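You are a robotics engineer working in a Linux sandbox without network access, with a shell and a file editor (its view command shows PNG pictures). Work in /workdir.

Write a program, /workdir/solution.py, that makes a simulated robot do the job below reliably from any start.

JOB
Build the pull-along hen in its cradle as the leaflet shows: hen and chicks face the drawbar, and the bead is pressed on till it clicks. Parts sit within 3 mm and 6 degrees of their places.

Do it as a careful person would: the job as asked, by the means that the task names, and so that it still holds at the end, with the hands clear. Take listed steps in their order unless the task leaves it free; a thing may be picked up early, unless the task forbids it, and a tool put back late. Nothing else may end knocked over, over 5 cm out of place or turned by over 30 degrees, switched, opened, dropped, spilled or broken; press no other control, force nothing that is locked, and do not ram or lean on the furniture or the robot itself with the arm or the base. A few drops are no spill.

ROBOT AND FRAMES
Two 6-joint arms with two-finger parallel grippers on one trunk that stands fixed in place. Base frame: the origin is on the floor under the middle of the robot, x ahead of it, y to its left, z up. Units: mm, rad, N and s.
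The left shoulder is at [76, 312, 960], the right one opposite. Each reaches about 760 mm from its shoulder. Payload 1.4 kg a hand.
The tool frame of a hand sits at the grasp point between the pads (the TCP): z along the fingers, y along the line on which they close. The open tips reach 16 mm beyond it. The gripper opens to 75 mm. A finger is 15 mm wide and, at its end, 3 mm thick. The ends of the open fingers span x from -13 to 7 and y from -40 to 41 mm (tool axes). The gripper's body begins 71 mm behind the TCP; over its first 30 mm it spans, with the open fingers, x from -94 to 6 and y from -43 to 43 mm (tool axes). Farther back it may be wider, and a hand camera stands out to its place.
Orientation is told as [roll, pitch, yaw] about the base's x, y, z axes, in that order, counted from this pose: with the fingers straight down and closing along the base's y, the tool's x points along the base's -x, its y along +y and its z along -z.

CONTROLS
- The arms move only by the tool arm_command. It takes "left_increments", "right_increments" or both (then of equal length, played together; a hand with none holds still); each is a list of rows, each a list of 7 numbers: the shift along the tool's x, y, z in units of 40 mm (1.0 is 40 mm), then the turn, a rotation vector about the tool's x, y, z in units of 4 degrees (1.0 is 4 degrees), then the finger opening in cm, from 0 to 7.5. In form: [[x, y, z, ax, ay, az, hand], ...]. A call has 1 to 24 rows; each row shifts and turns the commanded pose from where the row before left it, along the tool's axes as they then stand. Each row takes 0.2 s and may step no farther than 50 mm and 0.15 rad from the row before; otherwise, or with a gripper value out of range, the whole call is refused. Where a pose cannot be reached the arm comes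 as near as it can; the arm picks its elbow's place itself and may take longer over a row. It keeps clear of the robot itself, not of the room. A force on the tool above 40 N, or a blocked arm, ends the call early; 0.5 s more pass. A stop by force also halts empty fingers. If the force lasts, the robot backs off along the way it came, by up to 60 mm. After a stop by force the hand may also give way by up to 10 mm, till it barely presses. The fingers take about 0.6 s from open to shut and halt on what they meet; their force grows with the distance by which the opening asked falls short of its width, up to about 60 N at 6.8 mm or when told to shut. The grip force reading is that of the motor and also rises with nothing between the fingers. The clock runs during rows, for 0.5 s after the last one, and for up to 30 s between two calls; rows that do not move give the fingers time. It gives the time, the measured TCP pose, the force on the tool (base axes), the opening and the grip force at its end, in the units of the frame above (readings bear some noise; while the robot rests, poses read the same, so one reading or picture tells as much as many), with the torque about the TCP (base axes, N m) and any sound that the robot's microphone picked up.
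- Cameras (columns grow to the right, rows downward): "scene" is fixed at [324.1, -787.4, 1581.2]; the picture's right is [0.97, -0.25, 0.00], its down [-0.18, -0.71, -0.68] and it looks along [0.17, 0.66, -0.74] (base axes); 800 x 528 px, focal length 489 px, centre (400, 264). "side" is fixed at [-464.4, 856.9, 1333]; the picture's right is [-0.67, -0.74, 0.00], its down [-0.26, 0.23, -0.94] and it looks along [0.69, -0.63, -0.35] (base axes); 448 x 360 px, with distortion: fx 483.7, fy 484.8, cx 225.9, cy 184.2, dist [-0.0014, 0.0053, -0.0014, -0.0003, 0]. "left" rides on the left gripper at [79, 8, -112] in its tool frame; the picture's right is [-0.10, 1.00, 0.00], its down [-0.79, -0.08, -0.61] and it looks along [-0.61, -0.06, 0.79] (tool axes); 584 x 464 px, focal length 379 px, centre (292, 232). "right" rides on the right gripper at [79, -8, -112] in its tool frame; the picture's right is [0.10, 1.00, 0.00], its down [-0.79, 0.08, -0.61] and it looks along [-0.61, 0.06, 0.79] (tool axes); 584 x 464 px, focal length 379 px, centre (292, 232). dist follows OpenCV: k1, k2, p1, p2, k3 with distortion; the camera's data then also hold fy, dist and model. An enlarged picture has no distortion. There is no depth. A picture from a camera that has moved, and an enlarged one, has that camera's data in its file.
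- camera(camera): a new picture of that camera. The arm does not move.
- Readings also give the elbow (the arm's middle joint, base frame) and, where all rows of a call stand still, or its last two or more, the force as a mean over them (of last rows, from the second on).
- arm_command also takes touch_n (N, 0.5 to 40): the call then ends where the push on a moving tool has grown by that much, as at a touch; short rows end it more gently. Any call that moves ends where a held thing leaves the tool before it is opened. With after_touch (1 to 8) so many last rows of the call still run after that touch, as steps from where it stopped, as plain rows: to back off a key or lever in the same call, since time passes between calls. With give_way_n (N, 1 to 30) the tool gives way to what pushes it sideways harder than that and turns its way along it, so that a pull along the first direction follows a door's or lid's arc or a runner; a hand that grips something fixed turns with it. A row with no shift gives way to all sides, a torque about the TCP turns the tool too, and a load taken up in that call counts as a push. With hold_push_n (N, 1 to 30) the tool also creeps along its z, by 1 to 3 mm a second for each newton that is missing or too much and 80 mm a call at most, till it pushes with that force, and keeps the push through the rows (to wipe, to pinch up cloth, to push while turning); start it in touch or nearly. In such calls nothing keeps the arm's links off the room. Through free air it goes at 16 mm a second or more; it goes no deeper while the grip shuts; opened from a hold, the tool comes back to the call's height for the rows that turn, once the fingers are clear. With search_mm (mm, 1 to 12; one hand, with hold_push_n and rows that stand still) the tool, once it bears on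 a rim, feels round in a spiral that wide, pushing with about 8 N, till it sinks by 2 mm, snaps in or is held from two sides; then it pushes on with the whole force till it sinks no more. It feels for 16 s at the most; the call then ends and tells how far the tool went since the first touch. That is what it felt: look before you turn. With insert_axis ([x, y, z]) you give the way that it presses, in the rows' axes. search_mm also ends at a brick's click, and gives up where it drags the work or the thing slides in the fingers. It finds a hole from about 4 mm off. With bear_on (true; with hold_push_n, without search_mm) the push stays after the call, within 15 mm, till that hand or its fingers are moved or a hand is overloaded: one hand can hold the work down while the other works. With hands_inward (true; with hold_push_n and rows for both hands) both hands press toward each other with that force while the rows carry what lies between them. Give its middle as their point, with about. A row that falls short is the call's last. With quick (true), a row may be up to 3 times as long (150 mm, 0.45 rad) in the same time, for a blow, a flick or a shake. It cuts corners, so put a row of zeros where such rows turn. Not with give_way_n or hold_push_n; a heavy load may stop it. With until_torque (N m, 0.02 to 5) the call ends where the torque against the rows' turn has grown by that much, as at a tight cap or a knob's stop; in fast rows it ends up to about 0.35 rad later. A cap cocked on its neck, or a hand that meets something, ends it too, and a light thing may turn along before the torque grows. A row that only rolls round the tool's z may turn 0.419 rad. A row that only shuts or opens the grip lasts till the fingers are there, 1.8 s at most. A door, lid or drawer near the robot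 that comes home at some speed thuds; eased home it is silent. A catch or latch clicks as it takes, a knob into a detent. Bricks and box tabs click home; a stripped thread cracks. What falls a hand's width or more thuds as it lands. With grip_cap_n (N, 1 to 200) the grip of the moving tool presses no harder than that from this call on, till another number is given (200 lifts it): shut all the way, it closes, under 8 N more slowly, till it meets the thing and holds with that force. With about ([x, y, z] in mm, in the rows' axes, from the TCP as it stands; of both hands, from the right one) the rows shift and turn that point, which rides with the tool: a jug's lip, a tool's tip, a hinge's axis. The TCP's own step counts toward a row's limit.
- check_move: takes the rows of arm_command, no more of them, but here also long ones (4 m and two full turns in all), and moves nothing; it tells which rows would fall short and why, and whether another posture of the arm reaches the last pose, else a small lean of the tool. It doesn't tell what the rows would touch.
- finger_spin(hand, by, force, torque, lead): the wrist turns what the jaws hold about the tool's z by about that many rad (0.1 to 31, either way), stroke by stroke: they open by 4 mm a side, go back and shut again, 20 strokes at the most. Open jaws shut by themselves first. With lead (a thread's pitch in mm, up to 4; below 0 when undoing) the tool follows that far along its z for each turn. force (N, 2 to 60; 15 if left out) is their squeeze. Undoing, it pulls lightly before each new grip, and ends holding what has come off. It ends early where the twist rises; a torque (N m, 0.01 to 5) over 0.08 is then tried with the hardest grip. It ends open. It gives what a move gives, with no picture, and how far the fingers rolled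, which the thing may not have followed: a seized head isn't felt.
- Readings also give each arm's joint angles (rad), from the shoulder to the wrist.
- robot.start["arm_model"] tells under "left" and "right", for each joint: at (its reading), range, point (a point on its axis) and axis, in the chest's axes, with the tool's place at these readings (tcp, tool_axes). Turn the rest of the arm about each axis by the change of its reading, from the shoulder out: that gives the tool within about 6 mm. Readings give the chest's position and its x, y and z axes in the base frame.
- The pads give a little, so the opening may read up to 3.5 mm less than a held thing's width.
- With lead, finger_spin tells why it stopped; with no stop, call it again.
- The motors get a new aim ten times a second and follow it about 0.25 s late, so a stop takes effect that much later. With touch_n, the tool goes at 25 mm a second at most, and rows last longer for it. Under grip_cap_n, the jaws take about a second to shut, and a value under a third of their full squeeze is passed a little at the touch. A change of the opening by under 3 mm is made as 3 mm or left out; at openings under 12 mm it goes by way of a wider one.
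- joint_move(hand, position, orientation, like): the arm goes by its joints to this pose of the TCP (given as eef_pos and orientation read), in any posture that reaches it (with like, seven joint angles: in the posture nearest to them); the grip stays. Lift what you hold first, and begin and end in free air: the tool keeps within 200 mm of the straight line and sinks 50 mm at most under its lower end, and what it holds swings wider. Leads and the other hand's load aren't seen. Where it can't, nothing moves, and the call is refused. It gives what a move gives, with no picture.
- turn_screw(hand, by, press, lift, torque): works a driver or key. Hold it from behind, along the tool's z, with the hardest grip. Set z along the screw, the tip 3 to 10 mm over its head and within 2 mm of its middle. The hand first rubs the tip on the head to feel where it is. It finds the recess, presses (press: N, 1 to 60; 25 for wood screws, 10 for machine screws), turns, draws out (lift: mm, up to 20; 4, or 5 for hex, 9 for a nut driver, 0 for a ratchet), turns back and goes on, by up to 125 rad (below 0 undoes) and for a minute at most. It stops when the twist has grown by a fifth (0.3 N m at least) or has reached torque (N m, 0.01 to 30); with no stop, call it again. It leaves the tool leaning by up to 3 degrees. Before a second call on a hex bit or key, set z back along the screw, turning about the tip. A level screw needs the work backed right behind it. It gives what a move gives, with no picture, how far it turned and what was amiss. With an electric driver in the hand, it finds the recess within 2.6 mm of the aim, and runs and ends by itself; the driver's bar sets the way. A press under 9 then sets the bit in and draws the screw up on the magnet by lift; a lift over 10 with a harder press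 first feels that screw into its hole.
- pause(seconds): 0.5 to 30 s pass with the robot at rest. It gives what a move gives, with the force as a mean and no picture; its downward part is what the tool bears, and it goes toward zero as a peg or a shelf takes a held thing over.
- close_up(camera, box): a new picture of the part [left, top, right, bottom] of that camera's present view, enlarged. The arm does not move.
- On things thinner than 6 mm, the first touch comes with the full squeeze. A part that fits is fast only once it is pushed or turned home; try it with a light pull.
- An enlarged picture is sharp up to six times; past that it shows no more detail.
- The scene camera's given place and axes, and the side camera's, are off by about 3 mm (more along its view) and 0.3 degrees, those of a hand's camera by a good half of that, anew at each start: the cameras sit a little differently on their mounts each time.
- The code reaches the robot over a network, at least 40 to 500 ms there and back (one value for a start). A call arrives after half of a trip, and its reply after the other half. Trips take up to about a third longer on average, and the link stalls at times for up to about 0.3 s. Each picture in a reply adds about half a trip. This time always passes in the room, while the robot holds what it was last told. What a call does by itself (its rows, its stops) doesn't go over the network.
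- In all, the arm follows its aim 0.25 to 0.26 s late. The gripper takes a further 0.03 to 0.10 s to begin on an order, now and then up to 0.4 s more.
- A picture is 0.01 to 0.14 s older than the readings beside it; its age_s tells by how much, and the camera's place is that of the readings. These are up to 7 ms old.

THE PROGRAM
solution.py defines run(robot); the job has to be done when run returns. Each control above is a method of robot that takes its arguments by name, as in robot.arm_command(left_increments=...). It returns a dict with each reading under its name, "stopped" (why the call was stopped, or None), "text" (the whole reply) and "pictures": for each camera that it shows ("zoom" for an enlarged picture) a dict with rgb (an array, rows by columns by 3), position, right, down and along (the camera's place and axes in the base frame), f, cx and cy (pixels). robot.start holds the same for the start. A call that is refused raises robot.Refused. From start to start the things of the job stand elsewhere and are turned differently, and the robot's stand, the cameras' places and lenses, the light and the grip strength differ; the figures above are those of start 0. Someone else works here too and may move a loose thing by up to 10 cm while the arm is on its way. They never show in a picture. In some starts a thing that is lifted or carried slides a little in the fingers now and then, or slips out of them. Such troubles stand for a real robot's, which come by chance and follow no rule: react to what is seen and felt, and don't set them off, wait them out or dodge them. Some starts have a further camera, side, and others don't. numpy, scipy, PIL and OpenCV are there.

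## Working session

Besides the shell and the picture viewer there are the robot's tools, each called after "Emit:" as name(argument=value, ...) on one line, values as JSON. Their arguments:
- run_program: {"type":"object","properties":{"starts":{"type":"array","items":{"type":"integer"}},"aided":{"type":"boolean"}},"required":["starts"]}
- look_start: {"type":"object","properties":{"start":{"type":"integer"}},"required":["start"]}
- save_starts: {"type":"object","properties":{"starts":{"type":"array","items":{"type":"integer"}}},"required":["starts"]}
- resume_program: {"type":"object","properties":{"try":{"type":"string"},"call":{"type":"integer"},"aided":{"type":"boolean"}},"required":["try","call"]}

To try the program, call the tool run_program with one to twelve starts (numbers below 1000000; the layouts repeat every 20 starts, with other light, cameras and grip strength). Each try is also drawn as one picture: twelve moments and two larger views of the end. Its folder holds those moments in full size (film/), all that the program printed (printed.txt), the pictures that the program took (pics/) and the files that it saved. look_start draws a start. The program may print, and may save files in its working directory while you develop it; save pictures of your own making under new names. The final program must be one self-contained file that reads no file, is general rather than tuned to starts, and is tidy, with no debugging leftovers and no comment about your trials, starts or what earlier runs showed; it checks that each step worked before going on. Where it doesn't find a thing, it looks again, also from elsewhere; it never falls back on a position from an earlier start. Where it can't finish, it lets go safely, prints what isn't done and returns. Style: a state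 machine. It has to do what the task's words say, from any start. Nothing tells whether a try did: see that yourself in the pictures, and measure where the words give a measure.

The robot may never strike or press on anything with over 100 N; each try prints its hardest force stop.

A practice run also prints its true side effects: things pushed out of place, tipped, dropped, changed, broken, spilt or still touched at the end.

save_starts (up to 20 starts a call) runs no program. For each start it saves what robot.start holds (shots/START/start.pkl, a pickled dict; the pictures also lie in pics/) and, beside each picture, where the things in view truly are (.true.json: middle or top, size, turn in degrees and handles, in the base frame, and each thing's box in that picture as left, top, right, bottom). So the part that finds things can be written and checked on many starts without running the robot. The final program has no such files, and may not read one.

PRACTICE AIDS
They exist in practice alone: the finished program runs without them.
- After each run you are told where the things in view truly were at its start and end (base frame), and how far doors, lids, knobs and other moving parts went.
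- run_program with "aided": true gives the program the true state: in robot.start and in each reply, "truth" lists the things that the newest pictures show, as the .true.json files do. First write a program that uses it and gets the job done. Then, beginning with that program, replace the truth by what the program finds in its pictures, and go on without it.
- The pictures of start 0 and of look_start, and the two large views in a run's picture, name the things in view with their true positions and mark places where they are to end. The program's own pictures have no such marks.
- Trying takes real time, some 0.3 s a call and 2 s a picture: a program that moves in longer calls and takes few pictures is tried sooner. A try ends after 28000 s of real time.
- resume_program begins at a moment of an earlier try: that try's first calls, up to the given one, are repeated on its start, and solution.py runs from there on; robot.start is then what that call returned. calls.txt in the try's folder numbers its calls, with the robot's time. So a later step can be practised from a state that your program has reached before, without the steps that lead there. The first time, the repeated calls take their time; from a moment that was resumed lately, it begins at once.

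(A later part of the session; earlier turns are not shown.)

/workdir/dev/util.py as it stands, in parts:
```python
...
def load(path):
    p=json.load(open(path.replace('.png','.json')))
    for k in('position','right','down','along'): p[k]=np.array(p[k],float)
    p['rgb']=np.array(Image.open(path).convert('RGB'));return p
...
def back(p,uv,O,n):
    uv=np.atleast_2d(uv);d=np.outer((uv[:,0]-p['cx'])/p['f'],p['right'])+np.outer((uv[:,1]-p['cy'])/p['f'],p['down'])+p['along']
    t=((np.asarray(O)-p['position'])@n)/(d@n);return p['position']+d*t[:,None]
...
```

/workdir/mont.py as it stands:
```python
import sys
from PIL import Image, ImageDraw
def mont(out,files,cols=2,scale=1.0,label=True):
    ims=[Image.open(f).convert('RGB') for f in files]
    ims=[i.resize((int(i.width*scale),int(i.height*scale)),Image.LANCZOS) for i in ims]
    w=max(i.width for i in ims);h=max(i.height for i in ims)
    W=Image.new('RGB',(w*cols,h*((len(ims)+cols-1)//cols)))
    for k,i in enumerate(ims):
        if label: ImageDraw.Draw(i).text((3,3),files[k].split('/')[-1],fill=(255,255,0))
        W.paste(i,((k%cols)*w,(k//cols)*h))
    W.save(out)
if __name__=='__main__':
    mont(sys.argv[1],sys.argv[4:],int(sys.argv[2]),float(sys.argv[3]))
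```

View /tmp/a.png

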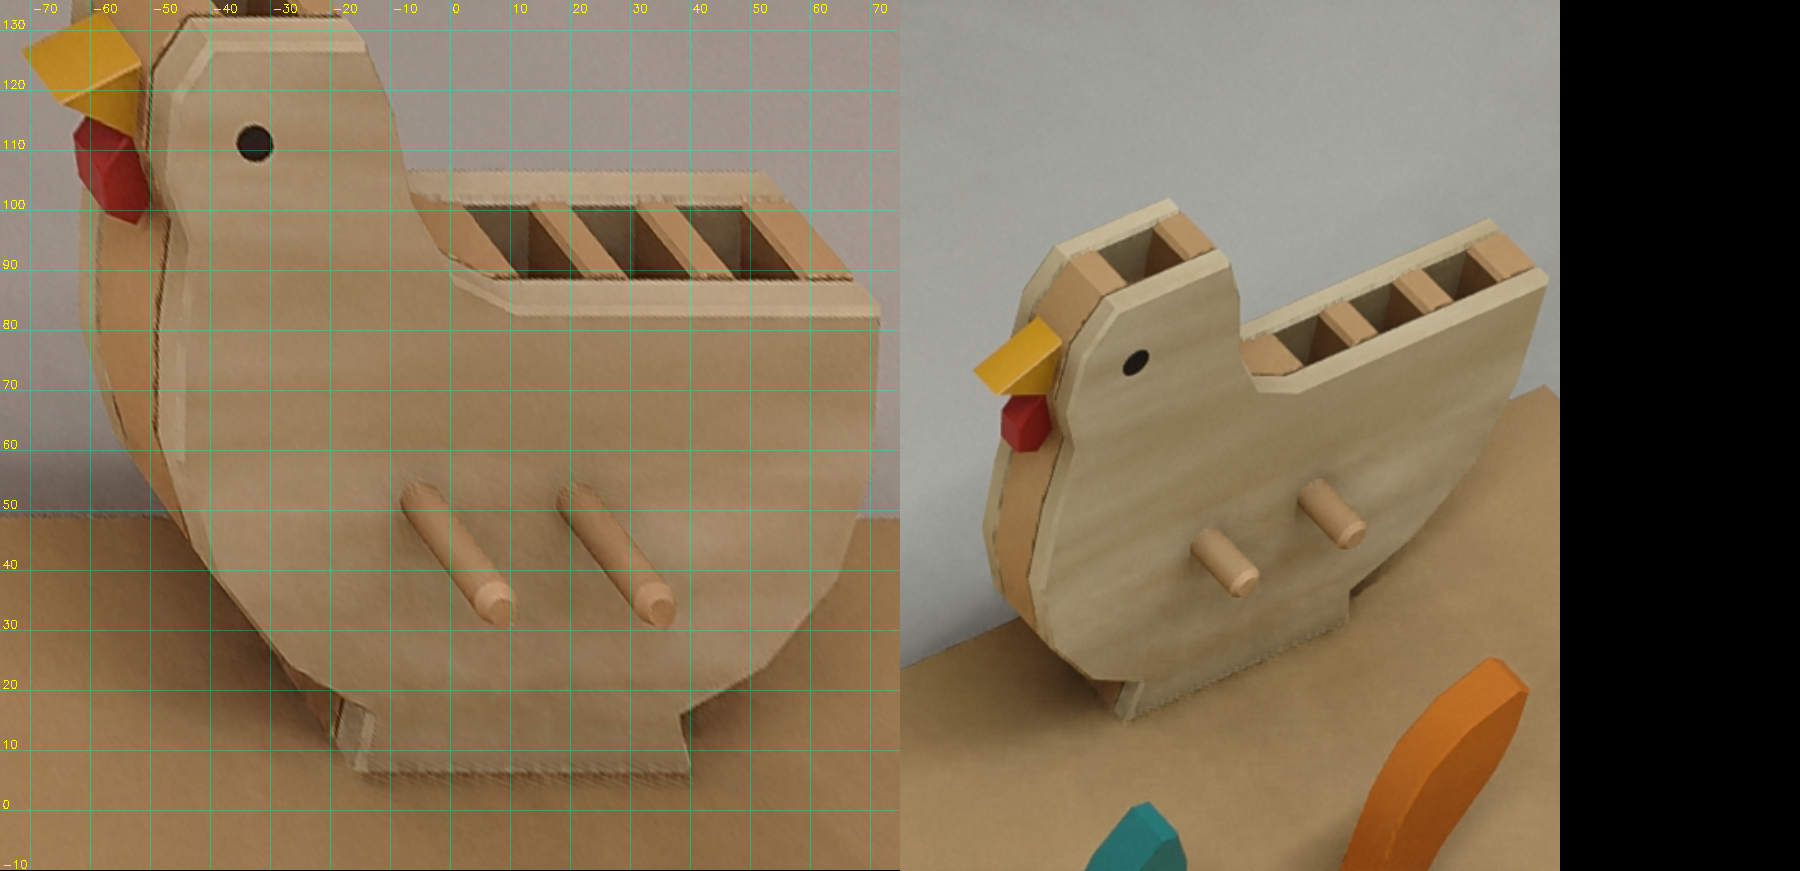

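View /tmp/b.png

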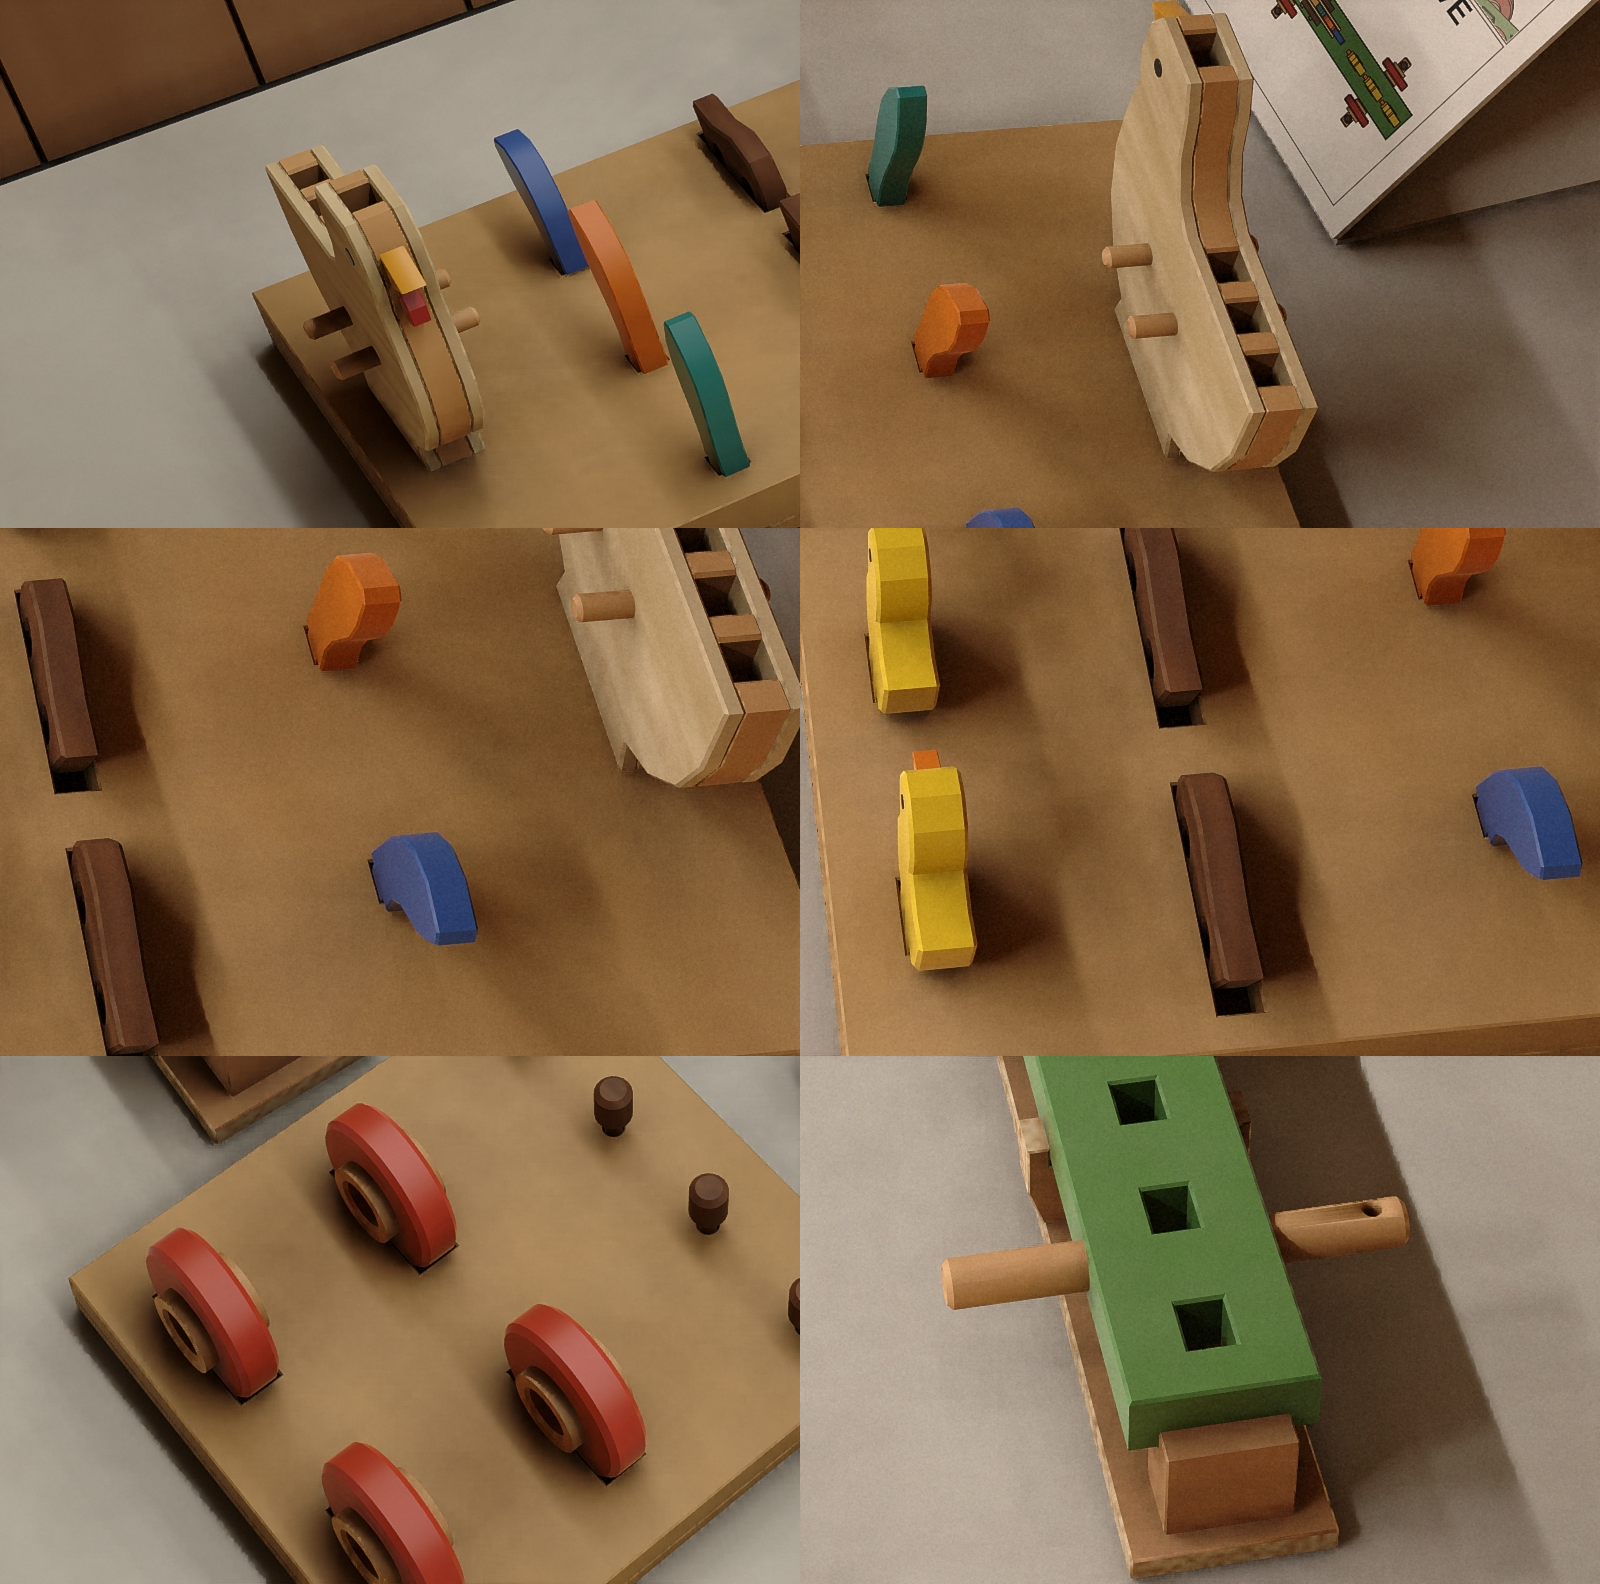

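```bash
cd /workdir
mkdir -p src; cat > src/a_math.py <<'E'
import numpy as np
import cv2
from scipy.spatial.transform import Rotation

X, Y, Z = np.eye(3)


# ---------------------------------------------------------------- frames

def unit(v):
    v = np.asarray(v, float)
    return v / np.linalg.norm(v, axis=-1, keepdims=True)


def rot(vec):
    return cv2.Rodrigues(np.asarray(vec, float))[0]


def rotvec(R):
    return Rotation.from_matrix(R).as_rotvec()


def turn(axis, degrees):
    return rot(unit(axis) * np.radians(degrees))


def frame(p=(0, 0, 0), R=None):
    T = np.eye(4)
    T[:3, 3] = p
    if R is not None:
        T[:3, :3] = R
    return T


def inv(T):
    return frame(-T[:3, :3].T @ T[:3, 3], T[:3, :3].T)


def place(T, points):
    return np.asarray(points, float) @ T[:3, :3].T + T[:3, 3]


def shifted(T, by):
    return frame(by) @ T


def nudged(T, step):
    """T after a shift and a turn, both along its own axes."""
    return T @ frame(step[:3], rot(step[3:]))


def offset(A, B):
    """The step that takes A to B, along A's axes."""
    D = inv(A) @ B
    return np.r_[D[:3, 3], rotvec(D[:3, :3])]


def apart(A, B):
    """Distance (mm) and angle (degrees) between two frames."""
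    d = offset(A, B)
    return np.linalg.norm(d[:3]), np.degrees(np.linalg.norm(d[3:]))


def between(A, B, share):
    return nudged(A, offset(A, B) * share)


def yaw_of(T):
    return np.degrees(np.arctan2(T[1, 0] - T[0, 1], T[0, 0] + T[1, 1]))
E
cd dev; cat > kin0.py <<'E'
import sys;sys.path.insert(0,'/workdir/src')
from a_math import *
import pickle
np.set_printoptions(precision=2,suppress=True,linewidth=200)
for st in (0,9,12):
  s=pickle.load(open(f'/workdir/shots/{st}/start.pkl','rb'))
  for h in('left','right'):
    m=s['arm_model'][h];P=np.array(m['point']);A=np.array(m['axis']);q=m['at']
    T=frame(m['tcp'],np.array(m['tool_axes']).T)
    # zero config
    T0=T.copy();P0=P.copy();A0=A.copy()
    for j in range(7):
        if j==2: continue
        R=rot(unit(A0[j])*-q[j]);D=frame(P0[j]-R@P0[j],R)
        T0=D@T0
        for k in range(j+1,7): P0[k]=place(D,P0[k]);A0[k]=R@A0[k]
    print(st,h,P0[[0,1,3,4,5,6]].round(1).tolist(),A0[[0,1,3,4,5,6]].round(3).tolist(),T0.round(3)[:3].tolist())
E
python3 kin0.py
```

```text
0 left [[60.0, 300.0, -40.9], [80.0, 300.0, 0.0], [80.0, 299.9, 264.0], [20.0, 300.0, 509.0], [-19.5, 300.0, 583.0], [20.0, 264.7, 582.9]] [[0.0, 0.0, -1.0], [-0.0, 1.0, 0.0], [-0.0, 1.0, -0.0], [-0.0, 1.0, 0.0], [-1.0, -0.0, 0.0], [-0.0, 1.0, -0.0]] [[1.0, 0.0, 0.0, 64.019], [-0.0, 0.0, -1.0, 133.738], [-0.0, 1.0, 0.0, 582.964]]
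0 right [[60.0, -300.0, -40.9], [80.0, -300.0, 0.0], [80.0, -300.0, 264.0], [20.0, -300.0, 509.0], [-19.5, -300.0, 582.9], [19.9, -264.7, 582.9]] [[0.0, 0.0, 1.0], [0.0, 1.0, 0.0], [0.0, 1.0, -0.0], [0.0, 1.0, -0.0], [1.0, -0.0, 0.0], [0.0, 1.0, -0.0]] [[1.0, 0.0, 0.0, 63.933], [0.0, -0.0, 1.0, -133.744], [0.0, -1.0, -0.0, 582.817]]
9 left [[60.0, 300.0, -40.9], [80.0, 300.0, 0.0], [80.0, 300.0, 264.0], [20.0, 300.0, 509.1], [-19.5, 300.0, 583.0], [20.0, 264.7, 583.1]] [[0.0, 0.0, -1.0], [0.0, 1.0, 0.0], [0.0, 1.0, -0.0], [0.0, 1.0, 0.0], [-1.0, 0.0, 0.0], [-0.0, 1.0, -0.0]] [[1.0, 0.0, 0.0, 64.011], [0.0, -0.0, -1.0, 133.683], [-0.0, 1.0, 0.0, 583.044]]
9 right [[60.0, -300.0, -40.9], [80.0, -300.0, 0.0], [80.0, -300.0, 264.0], [20.0, -300.0, 509.1], [-19.5, -300.1, 583.0], [20.1, -264.7, 583.0]] [[0.0, 0.0, 1.0], [-0.0, 1.0, 0.0], [-0.0, 1.0, 0.0], [-0.0, 1.0, -0.0], [1.0, 0.0, -0.0], [0.0, 1.0, 0.0]] [[1.0, -0.0, 0.0, 64.074], [0.0, 0.0, 1.0, -133.726], [-0.0, -1.0, 0.0, 583.05]]
12 left [[60.0, 300.0, -40.9], [80.0, 299.9, 0.0], [79.9, 300.0, 264.0], [19.9, 300.0, 509.0], [-19.7, 300.0, 583.1], [19.9, 264.8, 583.1]] [[0.0, 0.0, -1.0], [-0.0, 1.0, 0.0], [-0.0, 1.0, 0.0], [-0.0, 1.0, -0.0], [-1.0, -0.0, 0.0], [0.0, 1.0, 0.0]] [[1.0, 0.0, -0.0, 63.895], [-0.0, -0.0, -1.0, 133.687], [-0.0, 1.0, -0.0, 583.056]]
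12 right [[60.0, -300.0, -40.9], [80.0, -300.0, 0.0], [80.1, -300.0, 264.0], [20.0, -300.0, 509.0], [-19.4, -300.0, 583.0], [20.1, -264.7, 583.0]] [[0.0, 0.0, 1.0], [-0.0, 1.0, 0.0], [-0.0, 1.0, -0.0], [-0.0, 1.0, -0.0], [1.0, 0.0, -0.0], [0.0, 1.0, 0.0]] [[1.0, -0.0, 0.0, 64.012], [-0.0, 0.0, 1.0, -133.678], [-0.0, -1.0, 0.0, 583.05]]
```

```bash
cd /workdir; cat > src/b_kin.py <<'E'


# ---------------------------------------------------------------- kinematics

HAND_DOWN = np.diag([-1.0, 1.0, -1.0])
UPPER_ARM, FOREARM, WRIST_LINK = 264.0, 252.24, 74.0
SHOULDER_OUT, ELBOW_ZERO = 20.0, 0.2402
TCP_FROM_WRIST = np.array([44.0, 0.0, 166.3])
JOINT_RANGE = np.array([[-2.583, 3.019], [-1.535, 2.059], [0.035, 3.054],
                        [-1.535, 1.535], [0.035, 3.106], [-2.059, 2.059]])


def tool_axes(direction, closing):
    """Tool axes with the fingers along a direction, closing as near as may be along another."""
    z = unit(direction)
    y = unit(closing - z * (np.asarray(closing) @ z))
    return np.column_stack([np.cross(y, z), y, z])


class Chain:
    """The links of one arm: joint angles to tool pose and back."""

    def __init__(self, side, foot):
        self.sign = 1.0 if side == "left" else -1.0
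        self.foot = np.asarray(foot, float)

    def links(self, q):
        """Shoulder, elbow, the two wrist joints and the tool's frame."""
        heading = -self.sign * q[0]
        out = np.array([np.cos(heading), np.sin(heading), 0.0])
        across = np.cross(Z, out)
        upper, fore, link = (out * np.sin(a) + Z * np.cos(a) for a in
                             (q[1], q[1] + q[2] - ELBOW_ZERO, q[1] + q[2] + q[3]))
        shoulder = self.foot + SHOULDER_OUT * out
        elbow = shoulder + UPPER_ARM * upper
        bend = elbow + FOREARM * fore
        wrist = bend + WRIST_LINK * link
        z = link * np.sin(q[4]) - self.sign * across * np.cos(q[4])
        x = rot(-self.sign * q[5] * z) @ np.cross(across, link)
        R = np.column_stack([x, np.cross(z, x), z])
        return shoulder, elbow, bend, wrist, frame(wrist + R @ TCP_FROM_WRIST, R)

    def tool(self, q):
        return self.links(q)[-1]

    def solve(self, T):
        """Joint angles for a tool pose, and the room (mm) left to the nearest limit."""
        x, z = T[:3, 0], T[:3, 2]
        wrist = place(T, -TCP_FROM_WRIST) - self.foot
        heading = np.arctan2(wrist[1], wrist[0])
        out = np.array([np.cos(heading), np.sin(heading), 0.0])
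        across = np.array([-out[1], out[0], 0.0])
        pitch = np.arctan2(z @ out, z[2]) % (2 * np.pi)
        r = wrist @ out - SHOULDER_OUT - WRIST_LINK * np.sin(pitch)
        h = wrist[2] - WRIST_LINK * np.cos(pitch)
        span = np.hypot(r, h)
        elbow = np.arccos(np.clip((span ** 2 - UPPER_ARM ** 2 - FOREARM ** 2)
                                  / (2 * UPPER_ARM * FOREARM), -1, 1))
        upper = np.arctan2(r, h) - np.arctan2(FOREARM * np.sin(elbow),
                                              UPPER_ARM + FOREARM * np.cos(elbow))
        x0 = out * np.cos(pitch) - Z * np.sin(pitch)
        roll = np.arctan2(-(T[:3, 1] @ x0), x @ x0)
        q = np.array([-self.sign * heading, upper, elbow + ELBOW_ZERO,
                      pitch - upper - elbow - ELBOW_ZERO,
                      np.arccos(np.clip(-self.sign * (z @ across), -1, 1)), -self.sign * roll])
        slack = np.minimum(q - JOINT_RANGE[:, 0], JOINT_RANGE[:, 1] - q)
        slack[4] -= 0.25
        return q, min(UPPER_ARM + FOREARM - span, 150 * np.delete(slack, 2).min())
E
cat > dev/rec.py <<'E'


class Recorder:
    """dev only: logs all calls"""
    def __init__(self, robot):
        self.robot = robot; self.start = robot.start; self.Refused = robot.Refused; self.log = []; self.npic = 0; self.tag = ''
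        self.log.append(('start', {}, self.strip(robot.start), '', 0))
    def strip(self, r):
        o = {k: v for k, v in r.items() if k != 'pictures'}
        o['pictures'] = {c: {k: v for k, v in p.items() if k != 'rgb'} for c, p in r.get('pictures', {}).items()}
        return o
    def __getattr__(self, name):
        def call(**kw):
            r = getattr(self.robot, name)(**kw)
            if r.get('pictures'): self.npic += 1
            self.log.append((name, kw, self.strip(r), self.tag, self.npic))
            return r
        return call
    def save(self):
        import pickle
        pickle.dump(self.log, open('calls.pkl', 'wb'))
E
cat > dev/simple.py <<'E'


def reading(r,h):
    return frame(r[h+'_eef_pos'], Rotation.from_euler('xyz',r[h+'_orientation']).as_matrix()@HAND_DOWN)
class Simple:
    def __init__(s,robot,h):
        s.robot=robot;s.h=h;s.r=robot.start;s.gap=75;s.chain=Chain(h,[60,300 if h=='left' else -300,960])
    @property
    def T(s): return reading(s.r,s.h)
    def rows(s,goal,speed=35):
        A=s.T;d,a=apart(A,goal);n=int(max(1,np.ceil(max(d/speed,a/7))))
        rv=offset(A,goal)[3:];P=[frame(A[:3,3]+(goal[:3,3]-A[:3,3])*k/n,A[:3,:3]@rot(rv*k/n)) for k in range(n+1)]
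        return [list(offset(a,b)/([40]*3+[np.radians(4)]*3))+[s.gap/10] for a,b in zip(P,P[1:])]
    def go(s,goal,n=1,speed=35,**kw):
        for k in range(n):
            rows=s.rows(goal,speed)
            for i in range(0,len(rows),24):
                s.r=s.robot.arm_command(**{s.h+'_increments':rows[i:i+24]},**kw)
                if s.r['stopped']: print('STOP',s.r['stopped']);return
    def grip(s,g,**kw):
        s.gap=g;s.r=s.robot.arm_command(**{s.h+'_increments':[[0]*6+[g/10]]},**kw)
def ori(pitch=0,yaw=0,lean=0):
    return turn(Z,yaw)@turn(Y,-pitch)@turn(X,lean)@HAND_DOWN
E
cat > build.sh <<'E'
#!/bin/bash
cat "$@" > /workdir/solution.py; python3 -c "import ast;ast.parse(open('/workdir/solution.py').read())"
E
chmod +x build.sh; cat src/a_math.py src/b_kin.py dev/simple.py > /tmp/k.py; cd /tmp; python3 - <<'E'
from k import *
import pickle
np.set_printoptions(precision=3,suppress=True,linewidth=200)
s=pickle.load(open('/workdir/shots/9/start.pkl','rb'))
for h in('left','right'):
    c=Chain(h,[60,300 if h=='left' else -300,960])
    print(c.solve(reading(s,h)),s[h+'_joint angles'])
    T=frame([500,0,800],ori(30,20,15));print(apart(c.tool(c.solve(T)[0]),T))
L=Chain('left',[60,300,960]);R=Chain('right',[60,-300,960])
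# best room over lean for given pitch, closing axis _|_ x
def best(c,p,pitch,yaw=0,leans=range(-60,61,5)):
    o=[(round(c.solve(frame(p,turn(Z,yaw)@turn(X,l)@turn(Y,-pitch)@HAND_DOWN))[1]),l) for l in leans];return max(o),o[len(o)//2][0]
for n,c,p in(('front far start',L,[636,7,785]),('front far seat',L,[592,7,785]),('front near',L,[510,7,785]),('rear near L',L,[510,-207,785]),('rear far R',R,[636,-207,785]),('front far R',R,[636,7,785]),('front near R',R,[510,7,785])):
    print(n,[(pt,best(c,p,pt)) for pt in(0,15,25,35,45,55)])
E
```

```text
(array([0.494, 0.209, 1.399, 1.52 , 1.574, 0.489]), np.float64(2.3048845047307975)) [0.496, 0.209, 0.0, 1.4, 1.52, 1.574, 0.489]
(np.float64(14.109219605493635), np.float64(1.2448500001154175e-14))
(array([-0.62 ,  0.08 ,  1.679,  1.377,  1.578, -0.613]), np.float64(23.62733631785161)) [-0.62, 0.08, 0.0, 1.679, 1.379, 1.578, -0.614]
(np.float64(1.3649080239232024e-13), np.float64(7.361914791259297e-15))
front far start [(0, ((-74, -60), -153)), (15, ((-7, -60), -96)), (25, ((29, -60), -58)), (35, ((59, -60), -22)), (45, ((82, -60), 13)), (55, ((99, -55), 44))]
front far seat [(0, ((-30, -60), -113)), (15, ((36, -60), -58)), (25, ((71, -60), -21)), (35, ((100, -60), 15)), (45, ((122, -55), 49)), (55, ((131, -40), 80))]
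front near [(0, ((47, -55), -42)), (15, ((98, -45), 11)), (25, ((127, -40), 47)), (35, ((159, -40), 81)), (45, ((164, -30), 114)), (55, ((143, -20), 108))]
rear near L [(0, ((-25, -60), -175)), (15, ((21, -60), -132)), (25, ((45, -60), -104)), (35, ((63, -60), -77)), (45, ((75, -60), -52)), (55, ((79, -60), -28))]
rear far R [(0, ((-85, 35), -94)), (15, ((-17, 60), -32)), (25, ((32, 60), 10)), (35, ((72, 55), 51)), (45, ((106, 45), 89)), (55, ((134, 40), 122))]
front far R [(0, ((-75, 60), -159)), (15, ((-10, 60), -103)), (25, ((25, 60), -65)), (35, ((55, 60), -29)), (45, ((78, 60), 5)), (55, ((94, 60), 36))]
front near R [(0, ((48, 60), -49)), (15, ((97, 50), 3)), (25, ((129, 45), 38)), (35, ((153, 45), 72)), (45, ((163, 30), 104)), (55, ((142, 25), 105))]
```

```bash
cd /workdir; cat > /tmp/main.py <<'E'


def run(robot):
    import sys; sys.stdout=open('log.txt','w',buffering=1)
    robot=Recorder(robot)
    L=Simple(robot,'left');R=Simple(robot,'right')
    def visit(A,p,o,tag):
        T=frame(p,ori(*o));room=A.chain.solve(T)[1]
        if room<8: print('skip',tag,p,o,room);return
        A.go(T,2);robot.tag=tag;robot.camera(camera=A.h);print(robot.npic,A.h,tag,p,o,round(room),apart(A.T,T))
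    try:
        for A,sg in((L,1),(R,-1)):
            home=A.T
            def P(x,dy,z): return [x,-100+sg*dy,z]
            for p,o in [(P(520,150,900),(15,0,0)),(P(560,100,880),(30,0,0)),(P(600,100,850),(45,0,-15*sg)),(P(560,100,850),(30,-30*sg,0)),(P(560,60,850),(20,-30*sg,-30*sg)),
                        (P(560,60,850),(40,-60*sg,0)),(P(560,60,900),(25,-20*sg,-30*sg)),(P(560,0,870),(45,-30*sg,-10*sg)),(P(540,100,850),(10,0,-45*sg)),(P(540,100,850),(10,20*sg,-45*sg)),(P(520,100,850),(20,0,0)),(P(620,100,870),(50,-10*sg,0)),(P(520,150,900),(15,0,0))]:
                visit(A,p,o,'chassis')
            y=270 if sg>0 else -460
            for p,o in [([520,y,940],(15,0,0)),([600,y,940],(30,0,0)),([680,y,930],(50,0,0)),([560,y,880],(30,20,0)),([560,y,880],(30,-20,0)),([520,y,860],(20,0,25)),([520,y,860],(20,0,-25))]:
                if sg<0 and p[0]>540: p[2]+=30
                visit(A,p,o,'tray')
            A.go(home)
        R.go(frame([400,-170,930],ori(60,90)),2)
        for o in [(0,0),(0,-90),(0,60),(45,-90),(75,-90)]:
            L.go(frame([400,80,880],ori(*o)),2);robot.tag='hand';robot.camera(camera='right');print(robot.npic,o,L.T[:3,3])
        L.grip(0);robot.camera(camera='right');robot.camera(camera='left')
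        L.grip(20);robot.camera(camera='left');L.grip(40);robot.camera(camera='left')
    finally:
        robot.save()
E
./build.sh src/a_math.py src/b_kin.py dev/rec.py dev/simple.py /tmp/main.py
```

```text
(no output)
```

Emit:
run_program(starts=[2], aided=true)

```text
start 2: the program ran to its end; ended at 124 s after 122 calls; force stops 0; side effects: none; picture: runs/007_start2/film.png
truly, at the start (base frame, mm): red wheel middle [633.0, 325.0, 773.0], turned -89.0 degrees; walnut linchpin middle [558.0, 349.0, 763.0], turned -89.0 degrees; red wheel middle [636.0, 232.0, 773.0], turned -89.0 degrees; walnut linchpin middle [559.0, 301.0, 763.0], turned -89.0 degrees; red wheel middle [703.0, 327.0, 773.0], turned -89.0 degrees; walnut linchpin middle [560.0, 253.0, 763.0], turned -89.0 degrees; red wheel middle [706.0, 233.0, 773.0], turned -89.0 degrees; walnut linchpin middle [561.0, 205.0, 763.0], turned -89.0 degrees; walnut drawbar middle [451.0, 236.0, 745.0], turned -91.0 degrees; wooden hen middle [633.0, -471.0, 816.0], turned -94.0 degrees; walnut wing middle [483.0, -458.0, 764.0], turned -94.0 degrees; walnut wing middle [478.0, -534.0, 764.0], turned -94.0 degrees; red comb middle [488.0, -392.0, 768.0], turned -94.0 degrees; teal tail feather middle [563.0, -391.0, 786.0], turned -94.0 degrees; orange tail feather middle [558.0, -464.0, 784.0], turned -94.0 degrees; blue tail feather middle [553.0, -538.0, 776.0], turned -94.0 degrees
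truly, at the end (base frame, mm): red wheel middle [633.0, 325.0, 773.0], turned -89.0 degrees; walnut linchpin middle [558.0, 349.0, 763.0], turned -89.0 degrees; red wheel middle [636.0, 232.0, 773.0], turned -89.0 degrees; walnut linchpin middle [559.0, 301.0, 763.0], turned -89.0 degrees; red wheel middle [703.0, 327.0, 773.0], turned -89.0 degrees; walnut linchpin middle [560.0, 253.0, 763.0], turned -89.0 degrees; red wheel middle [706.0, 233.0, 773.0], turned -89.0 degrees; walnut linchpin middle [561.0, 205.0, 763.0], turned -89.0 degrees; walnut drawbar middle [451.0, 236.0, 745.0], turned -91.0 degrees; wooden hen middle [633.0, -471.0, 816.0], turned -94.0 degrees; walnut wing middle [483.0, -458.0, 764.0], turned -94.0 degrees; walnut wing middle [478.0, -534.0, 764.0], turned -94.0 degrees; red comb middle [488.0, -392.0, 768.0], turned -94.0 degrees; teal tail feather middle [563.0, -391.0, 786.0], turned -94.0 degrees; orange tail feather middle [558.0, -464.0, 784.0], turned -94.0 degrees; blue tail feather middle [553.0, -538.0, 776.0], turned -94.0 degrees
```

```bash
cd /workdir; d=$(ls -d runs/* | tail -1); cat $d/log.txt | sed 's/np.float64//g' | cut -c1-110; python3 mont.py /tmp/a.png 3 1 $(ls $d/pics/*.png | tail -9)
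```

```text
skip chassis [520, 50, 900] (15, 0, 0) -3.553366095791489
skip chassis [560, 0, 880] (30, 0, 0) 0.29885747739854196
1 left chassis [600, 0, 850] (45, 0, -15) 57 ((1.2369316876852359), (0.2977694075559398))
2 left chassis [560, 0, 850] (30, -30, 0) 20 ((0.5385164807134379), (0.27895935224162444))
skip chassis [560, -40, 850] (20, -30, -30) -48.330697447541866
3 left chassis [560, -40, 850] (40, -60, 0) 29 ((0.30000000000009863), (0.3797970238896627))
skip chassis [560, -40, 900] (25, -20, -30) -20.364049785860743
4 left chassis [560, -100, 870] (45, -30, -10) 25 ((2.4413111231467326), (0.4063395694357046))
5 left chassis [540, 0, 850] (10, 0, -45) 29 ((0.7348469228350184), (0.2427202113863074))
6 left chassis [540, 0, 850] (10, 20, -45) 81 ((0.9110433579144446), (0.29094887530665764))
skip chassis [520, 0, 850] (20, 0, 0) 4.028886253934729
7 left chassis [620, 0, 870] (50, -10, 0) 39 ((0.22360679775006792), (0.23467554170459193))
skip chassis [520, 50, 900] (15, 0, 0) -3.553366095791489
8 left tray [520, 270, 940] (15, 0, 0) 39 ((0.6782329983125747), (0.2576137187507476))
9 left tray [600, 270, 940] (30, 0, 0) 30 ((2.6944387170615096), (0.2885258188399522))
10 left tray [680, 270, 930] (50, 0, 0) 44 ((1.1224972160321778), (0.14858086193646466))
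11 left tray [560, 270, 880] (30, 20, 0) 83 ((1.7146428199482562), (0.1178842050014841))
12 left tray [560, 270, 880] (30, -20, 0) 87 ((0.5999999999999649), (0.32592885912696684))
13 left tray [520, 270, 860] (20, 0, 25) 74 ((1.2884098726725437), (0.37887433167034573))
14 left tray [520, 270, 860] (20, 0, -25) 88 ((1.0677078252031196), (0.3137283312342075))
15 right chassis [520, -250, 900] (15, 0, 0) 55 ((1.337908816025979), (0.22844844921321544))
16 right chassis [560, -200, 880] (30, 0, 0) 80 ((0.7681145747868391), (0.409026948653705))
17 right chassis [600, -200, 850] (45, 0, 15) 119 ((0.44721359549997325), (0.2927215249097727))
18 right chassis [560, -200, 850] (30, 30, 0) 87 ((1.3747727084866836), (0.3393195419138843))
skip chassis [560, -160, 850] (20, 30, 30) -8.021796714607603
19 right chassis [560, -160, 850] (40, 60, 0) 87 ((2.3452078799117415), (0.3952628673162676))
20 right chassis [560, -160, 900] (25, 20, 30) 19 ((0.9110433579144402), (0.2983349306493098))
21 right chassis [560, -100, 870] (45, 30, 10) 110 ((1.029563014098642), (0.2726210711311321))
22 right chassis [540, -200, 850] (10, 0, 45) 35 ((0.31622776601684505), (0.45310865309208104))
23 right chassis [540, -200, 850] (10, -20, 45) 89 ((1.7720045146669532), (0.3920680889079615))
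24 right chassis [520, -200, 850] (20, 0, 0) 85 ((1.4456832294800475), (0.20345432813103861))
25 right chassis [620, -200, 870] (50, 10, 0) 111 ((3.182766092567984), (0.20985844507960588))
26 right chassis [520, -250, 900] (15, 0, 0) 55 ((0.8306623862917372), (0.17227122345335746))
27 right tray [520, -460, 940] (15, 0, 0) 15 ((2.0322401432901436), (0.4597680381445688))
skip tray [600, -460, 970] (30, 0, 0) -7.040647722914514
28 right tray [680, -460, 960] (50, 0, 0) 10 ((0.6708203932499753), (0.22523688588918134))
29 right tray [560, -460, 910] (30, 20, 0) 39 ((0.883176086632849), (0.35218237796718055))
30 right tray [560, -460, 910] (30, -20, 0) 56 ((2.867054237366208), (0.3457374762878347))
31 right tray [520, -460, 860] (20, 0, 25) 21 ((1.7029386365926389), (0.3207323242737998))
32 right tray [520, -460, 860] (20, 0, -25) 90 ((1.445683229480219), (0.33976602788428945))
33 (0, 0) [400.2  80.  879.5]
34 (0, -90) [399.6  80.2 879.7]
35 (0, 60) [400.8  79.6 881.3]
36 (45, -90) [399.9  80.5 879.8]
37 (75, -90) [399.4  79.6 878.5]
```

View /tmp/a.png

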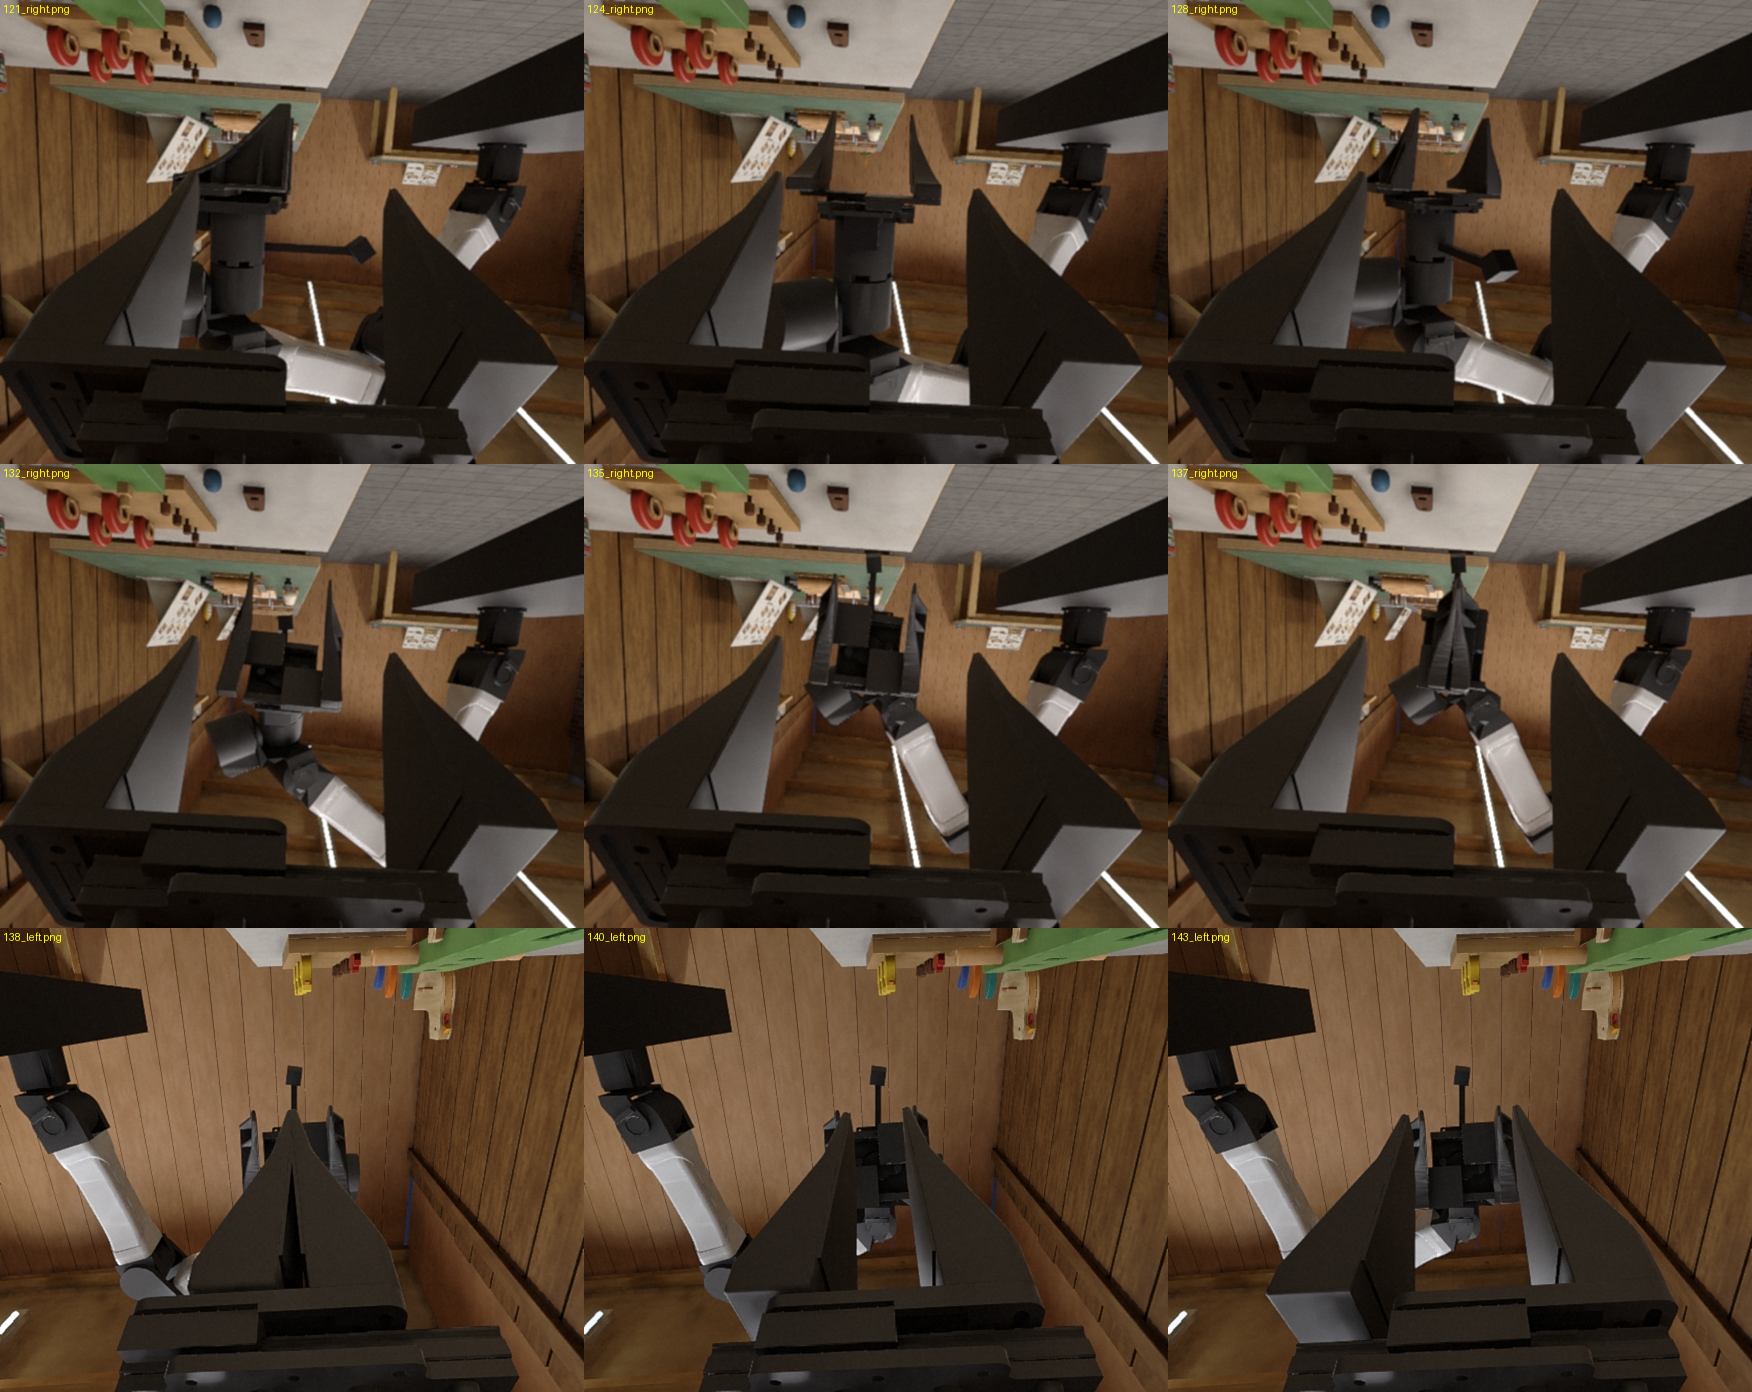

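```bash
cd /workdir; d=$(ls -d runs/* | tail -1); f=($(ls $d/pics/*.png | tail -n +5)); python3 mont.py /tmp/a.png 3 1 ${f[0]} ${f[1]} ${f[4]} ${f[8]} ${f[10]} ${f[14]} ${f[19]} ${f[26]} ${f[28]}
```

```text
(no output)
```

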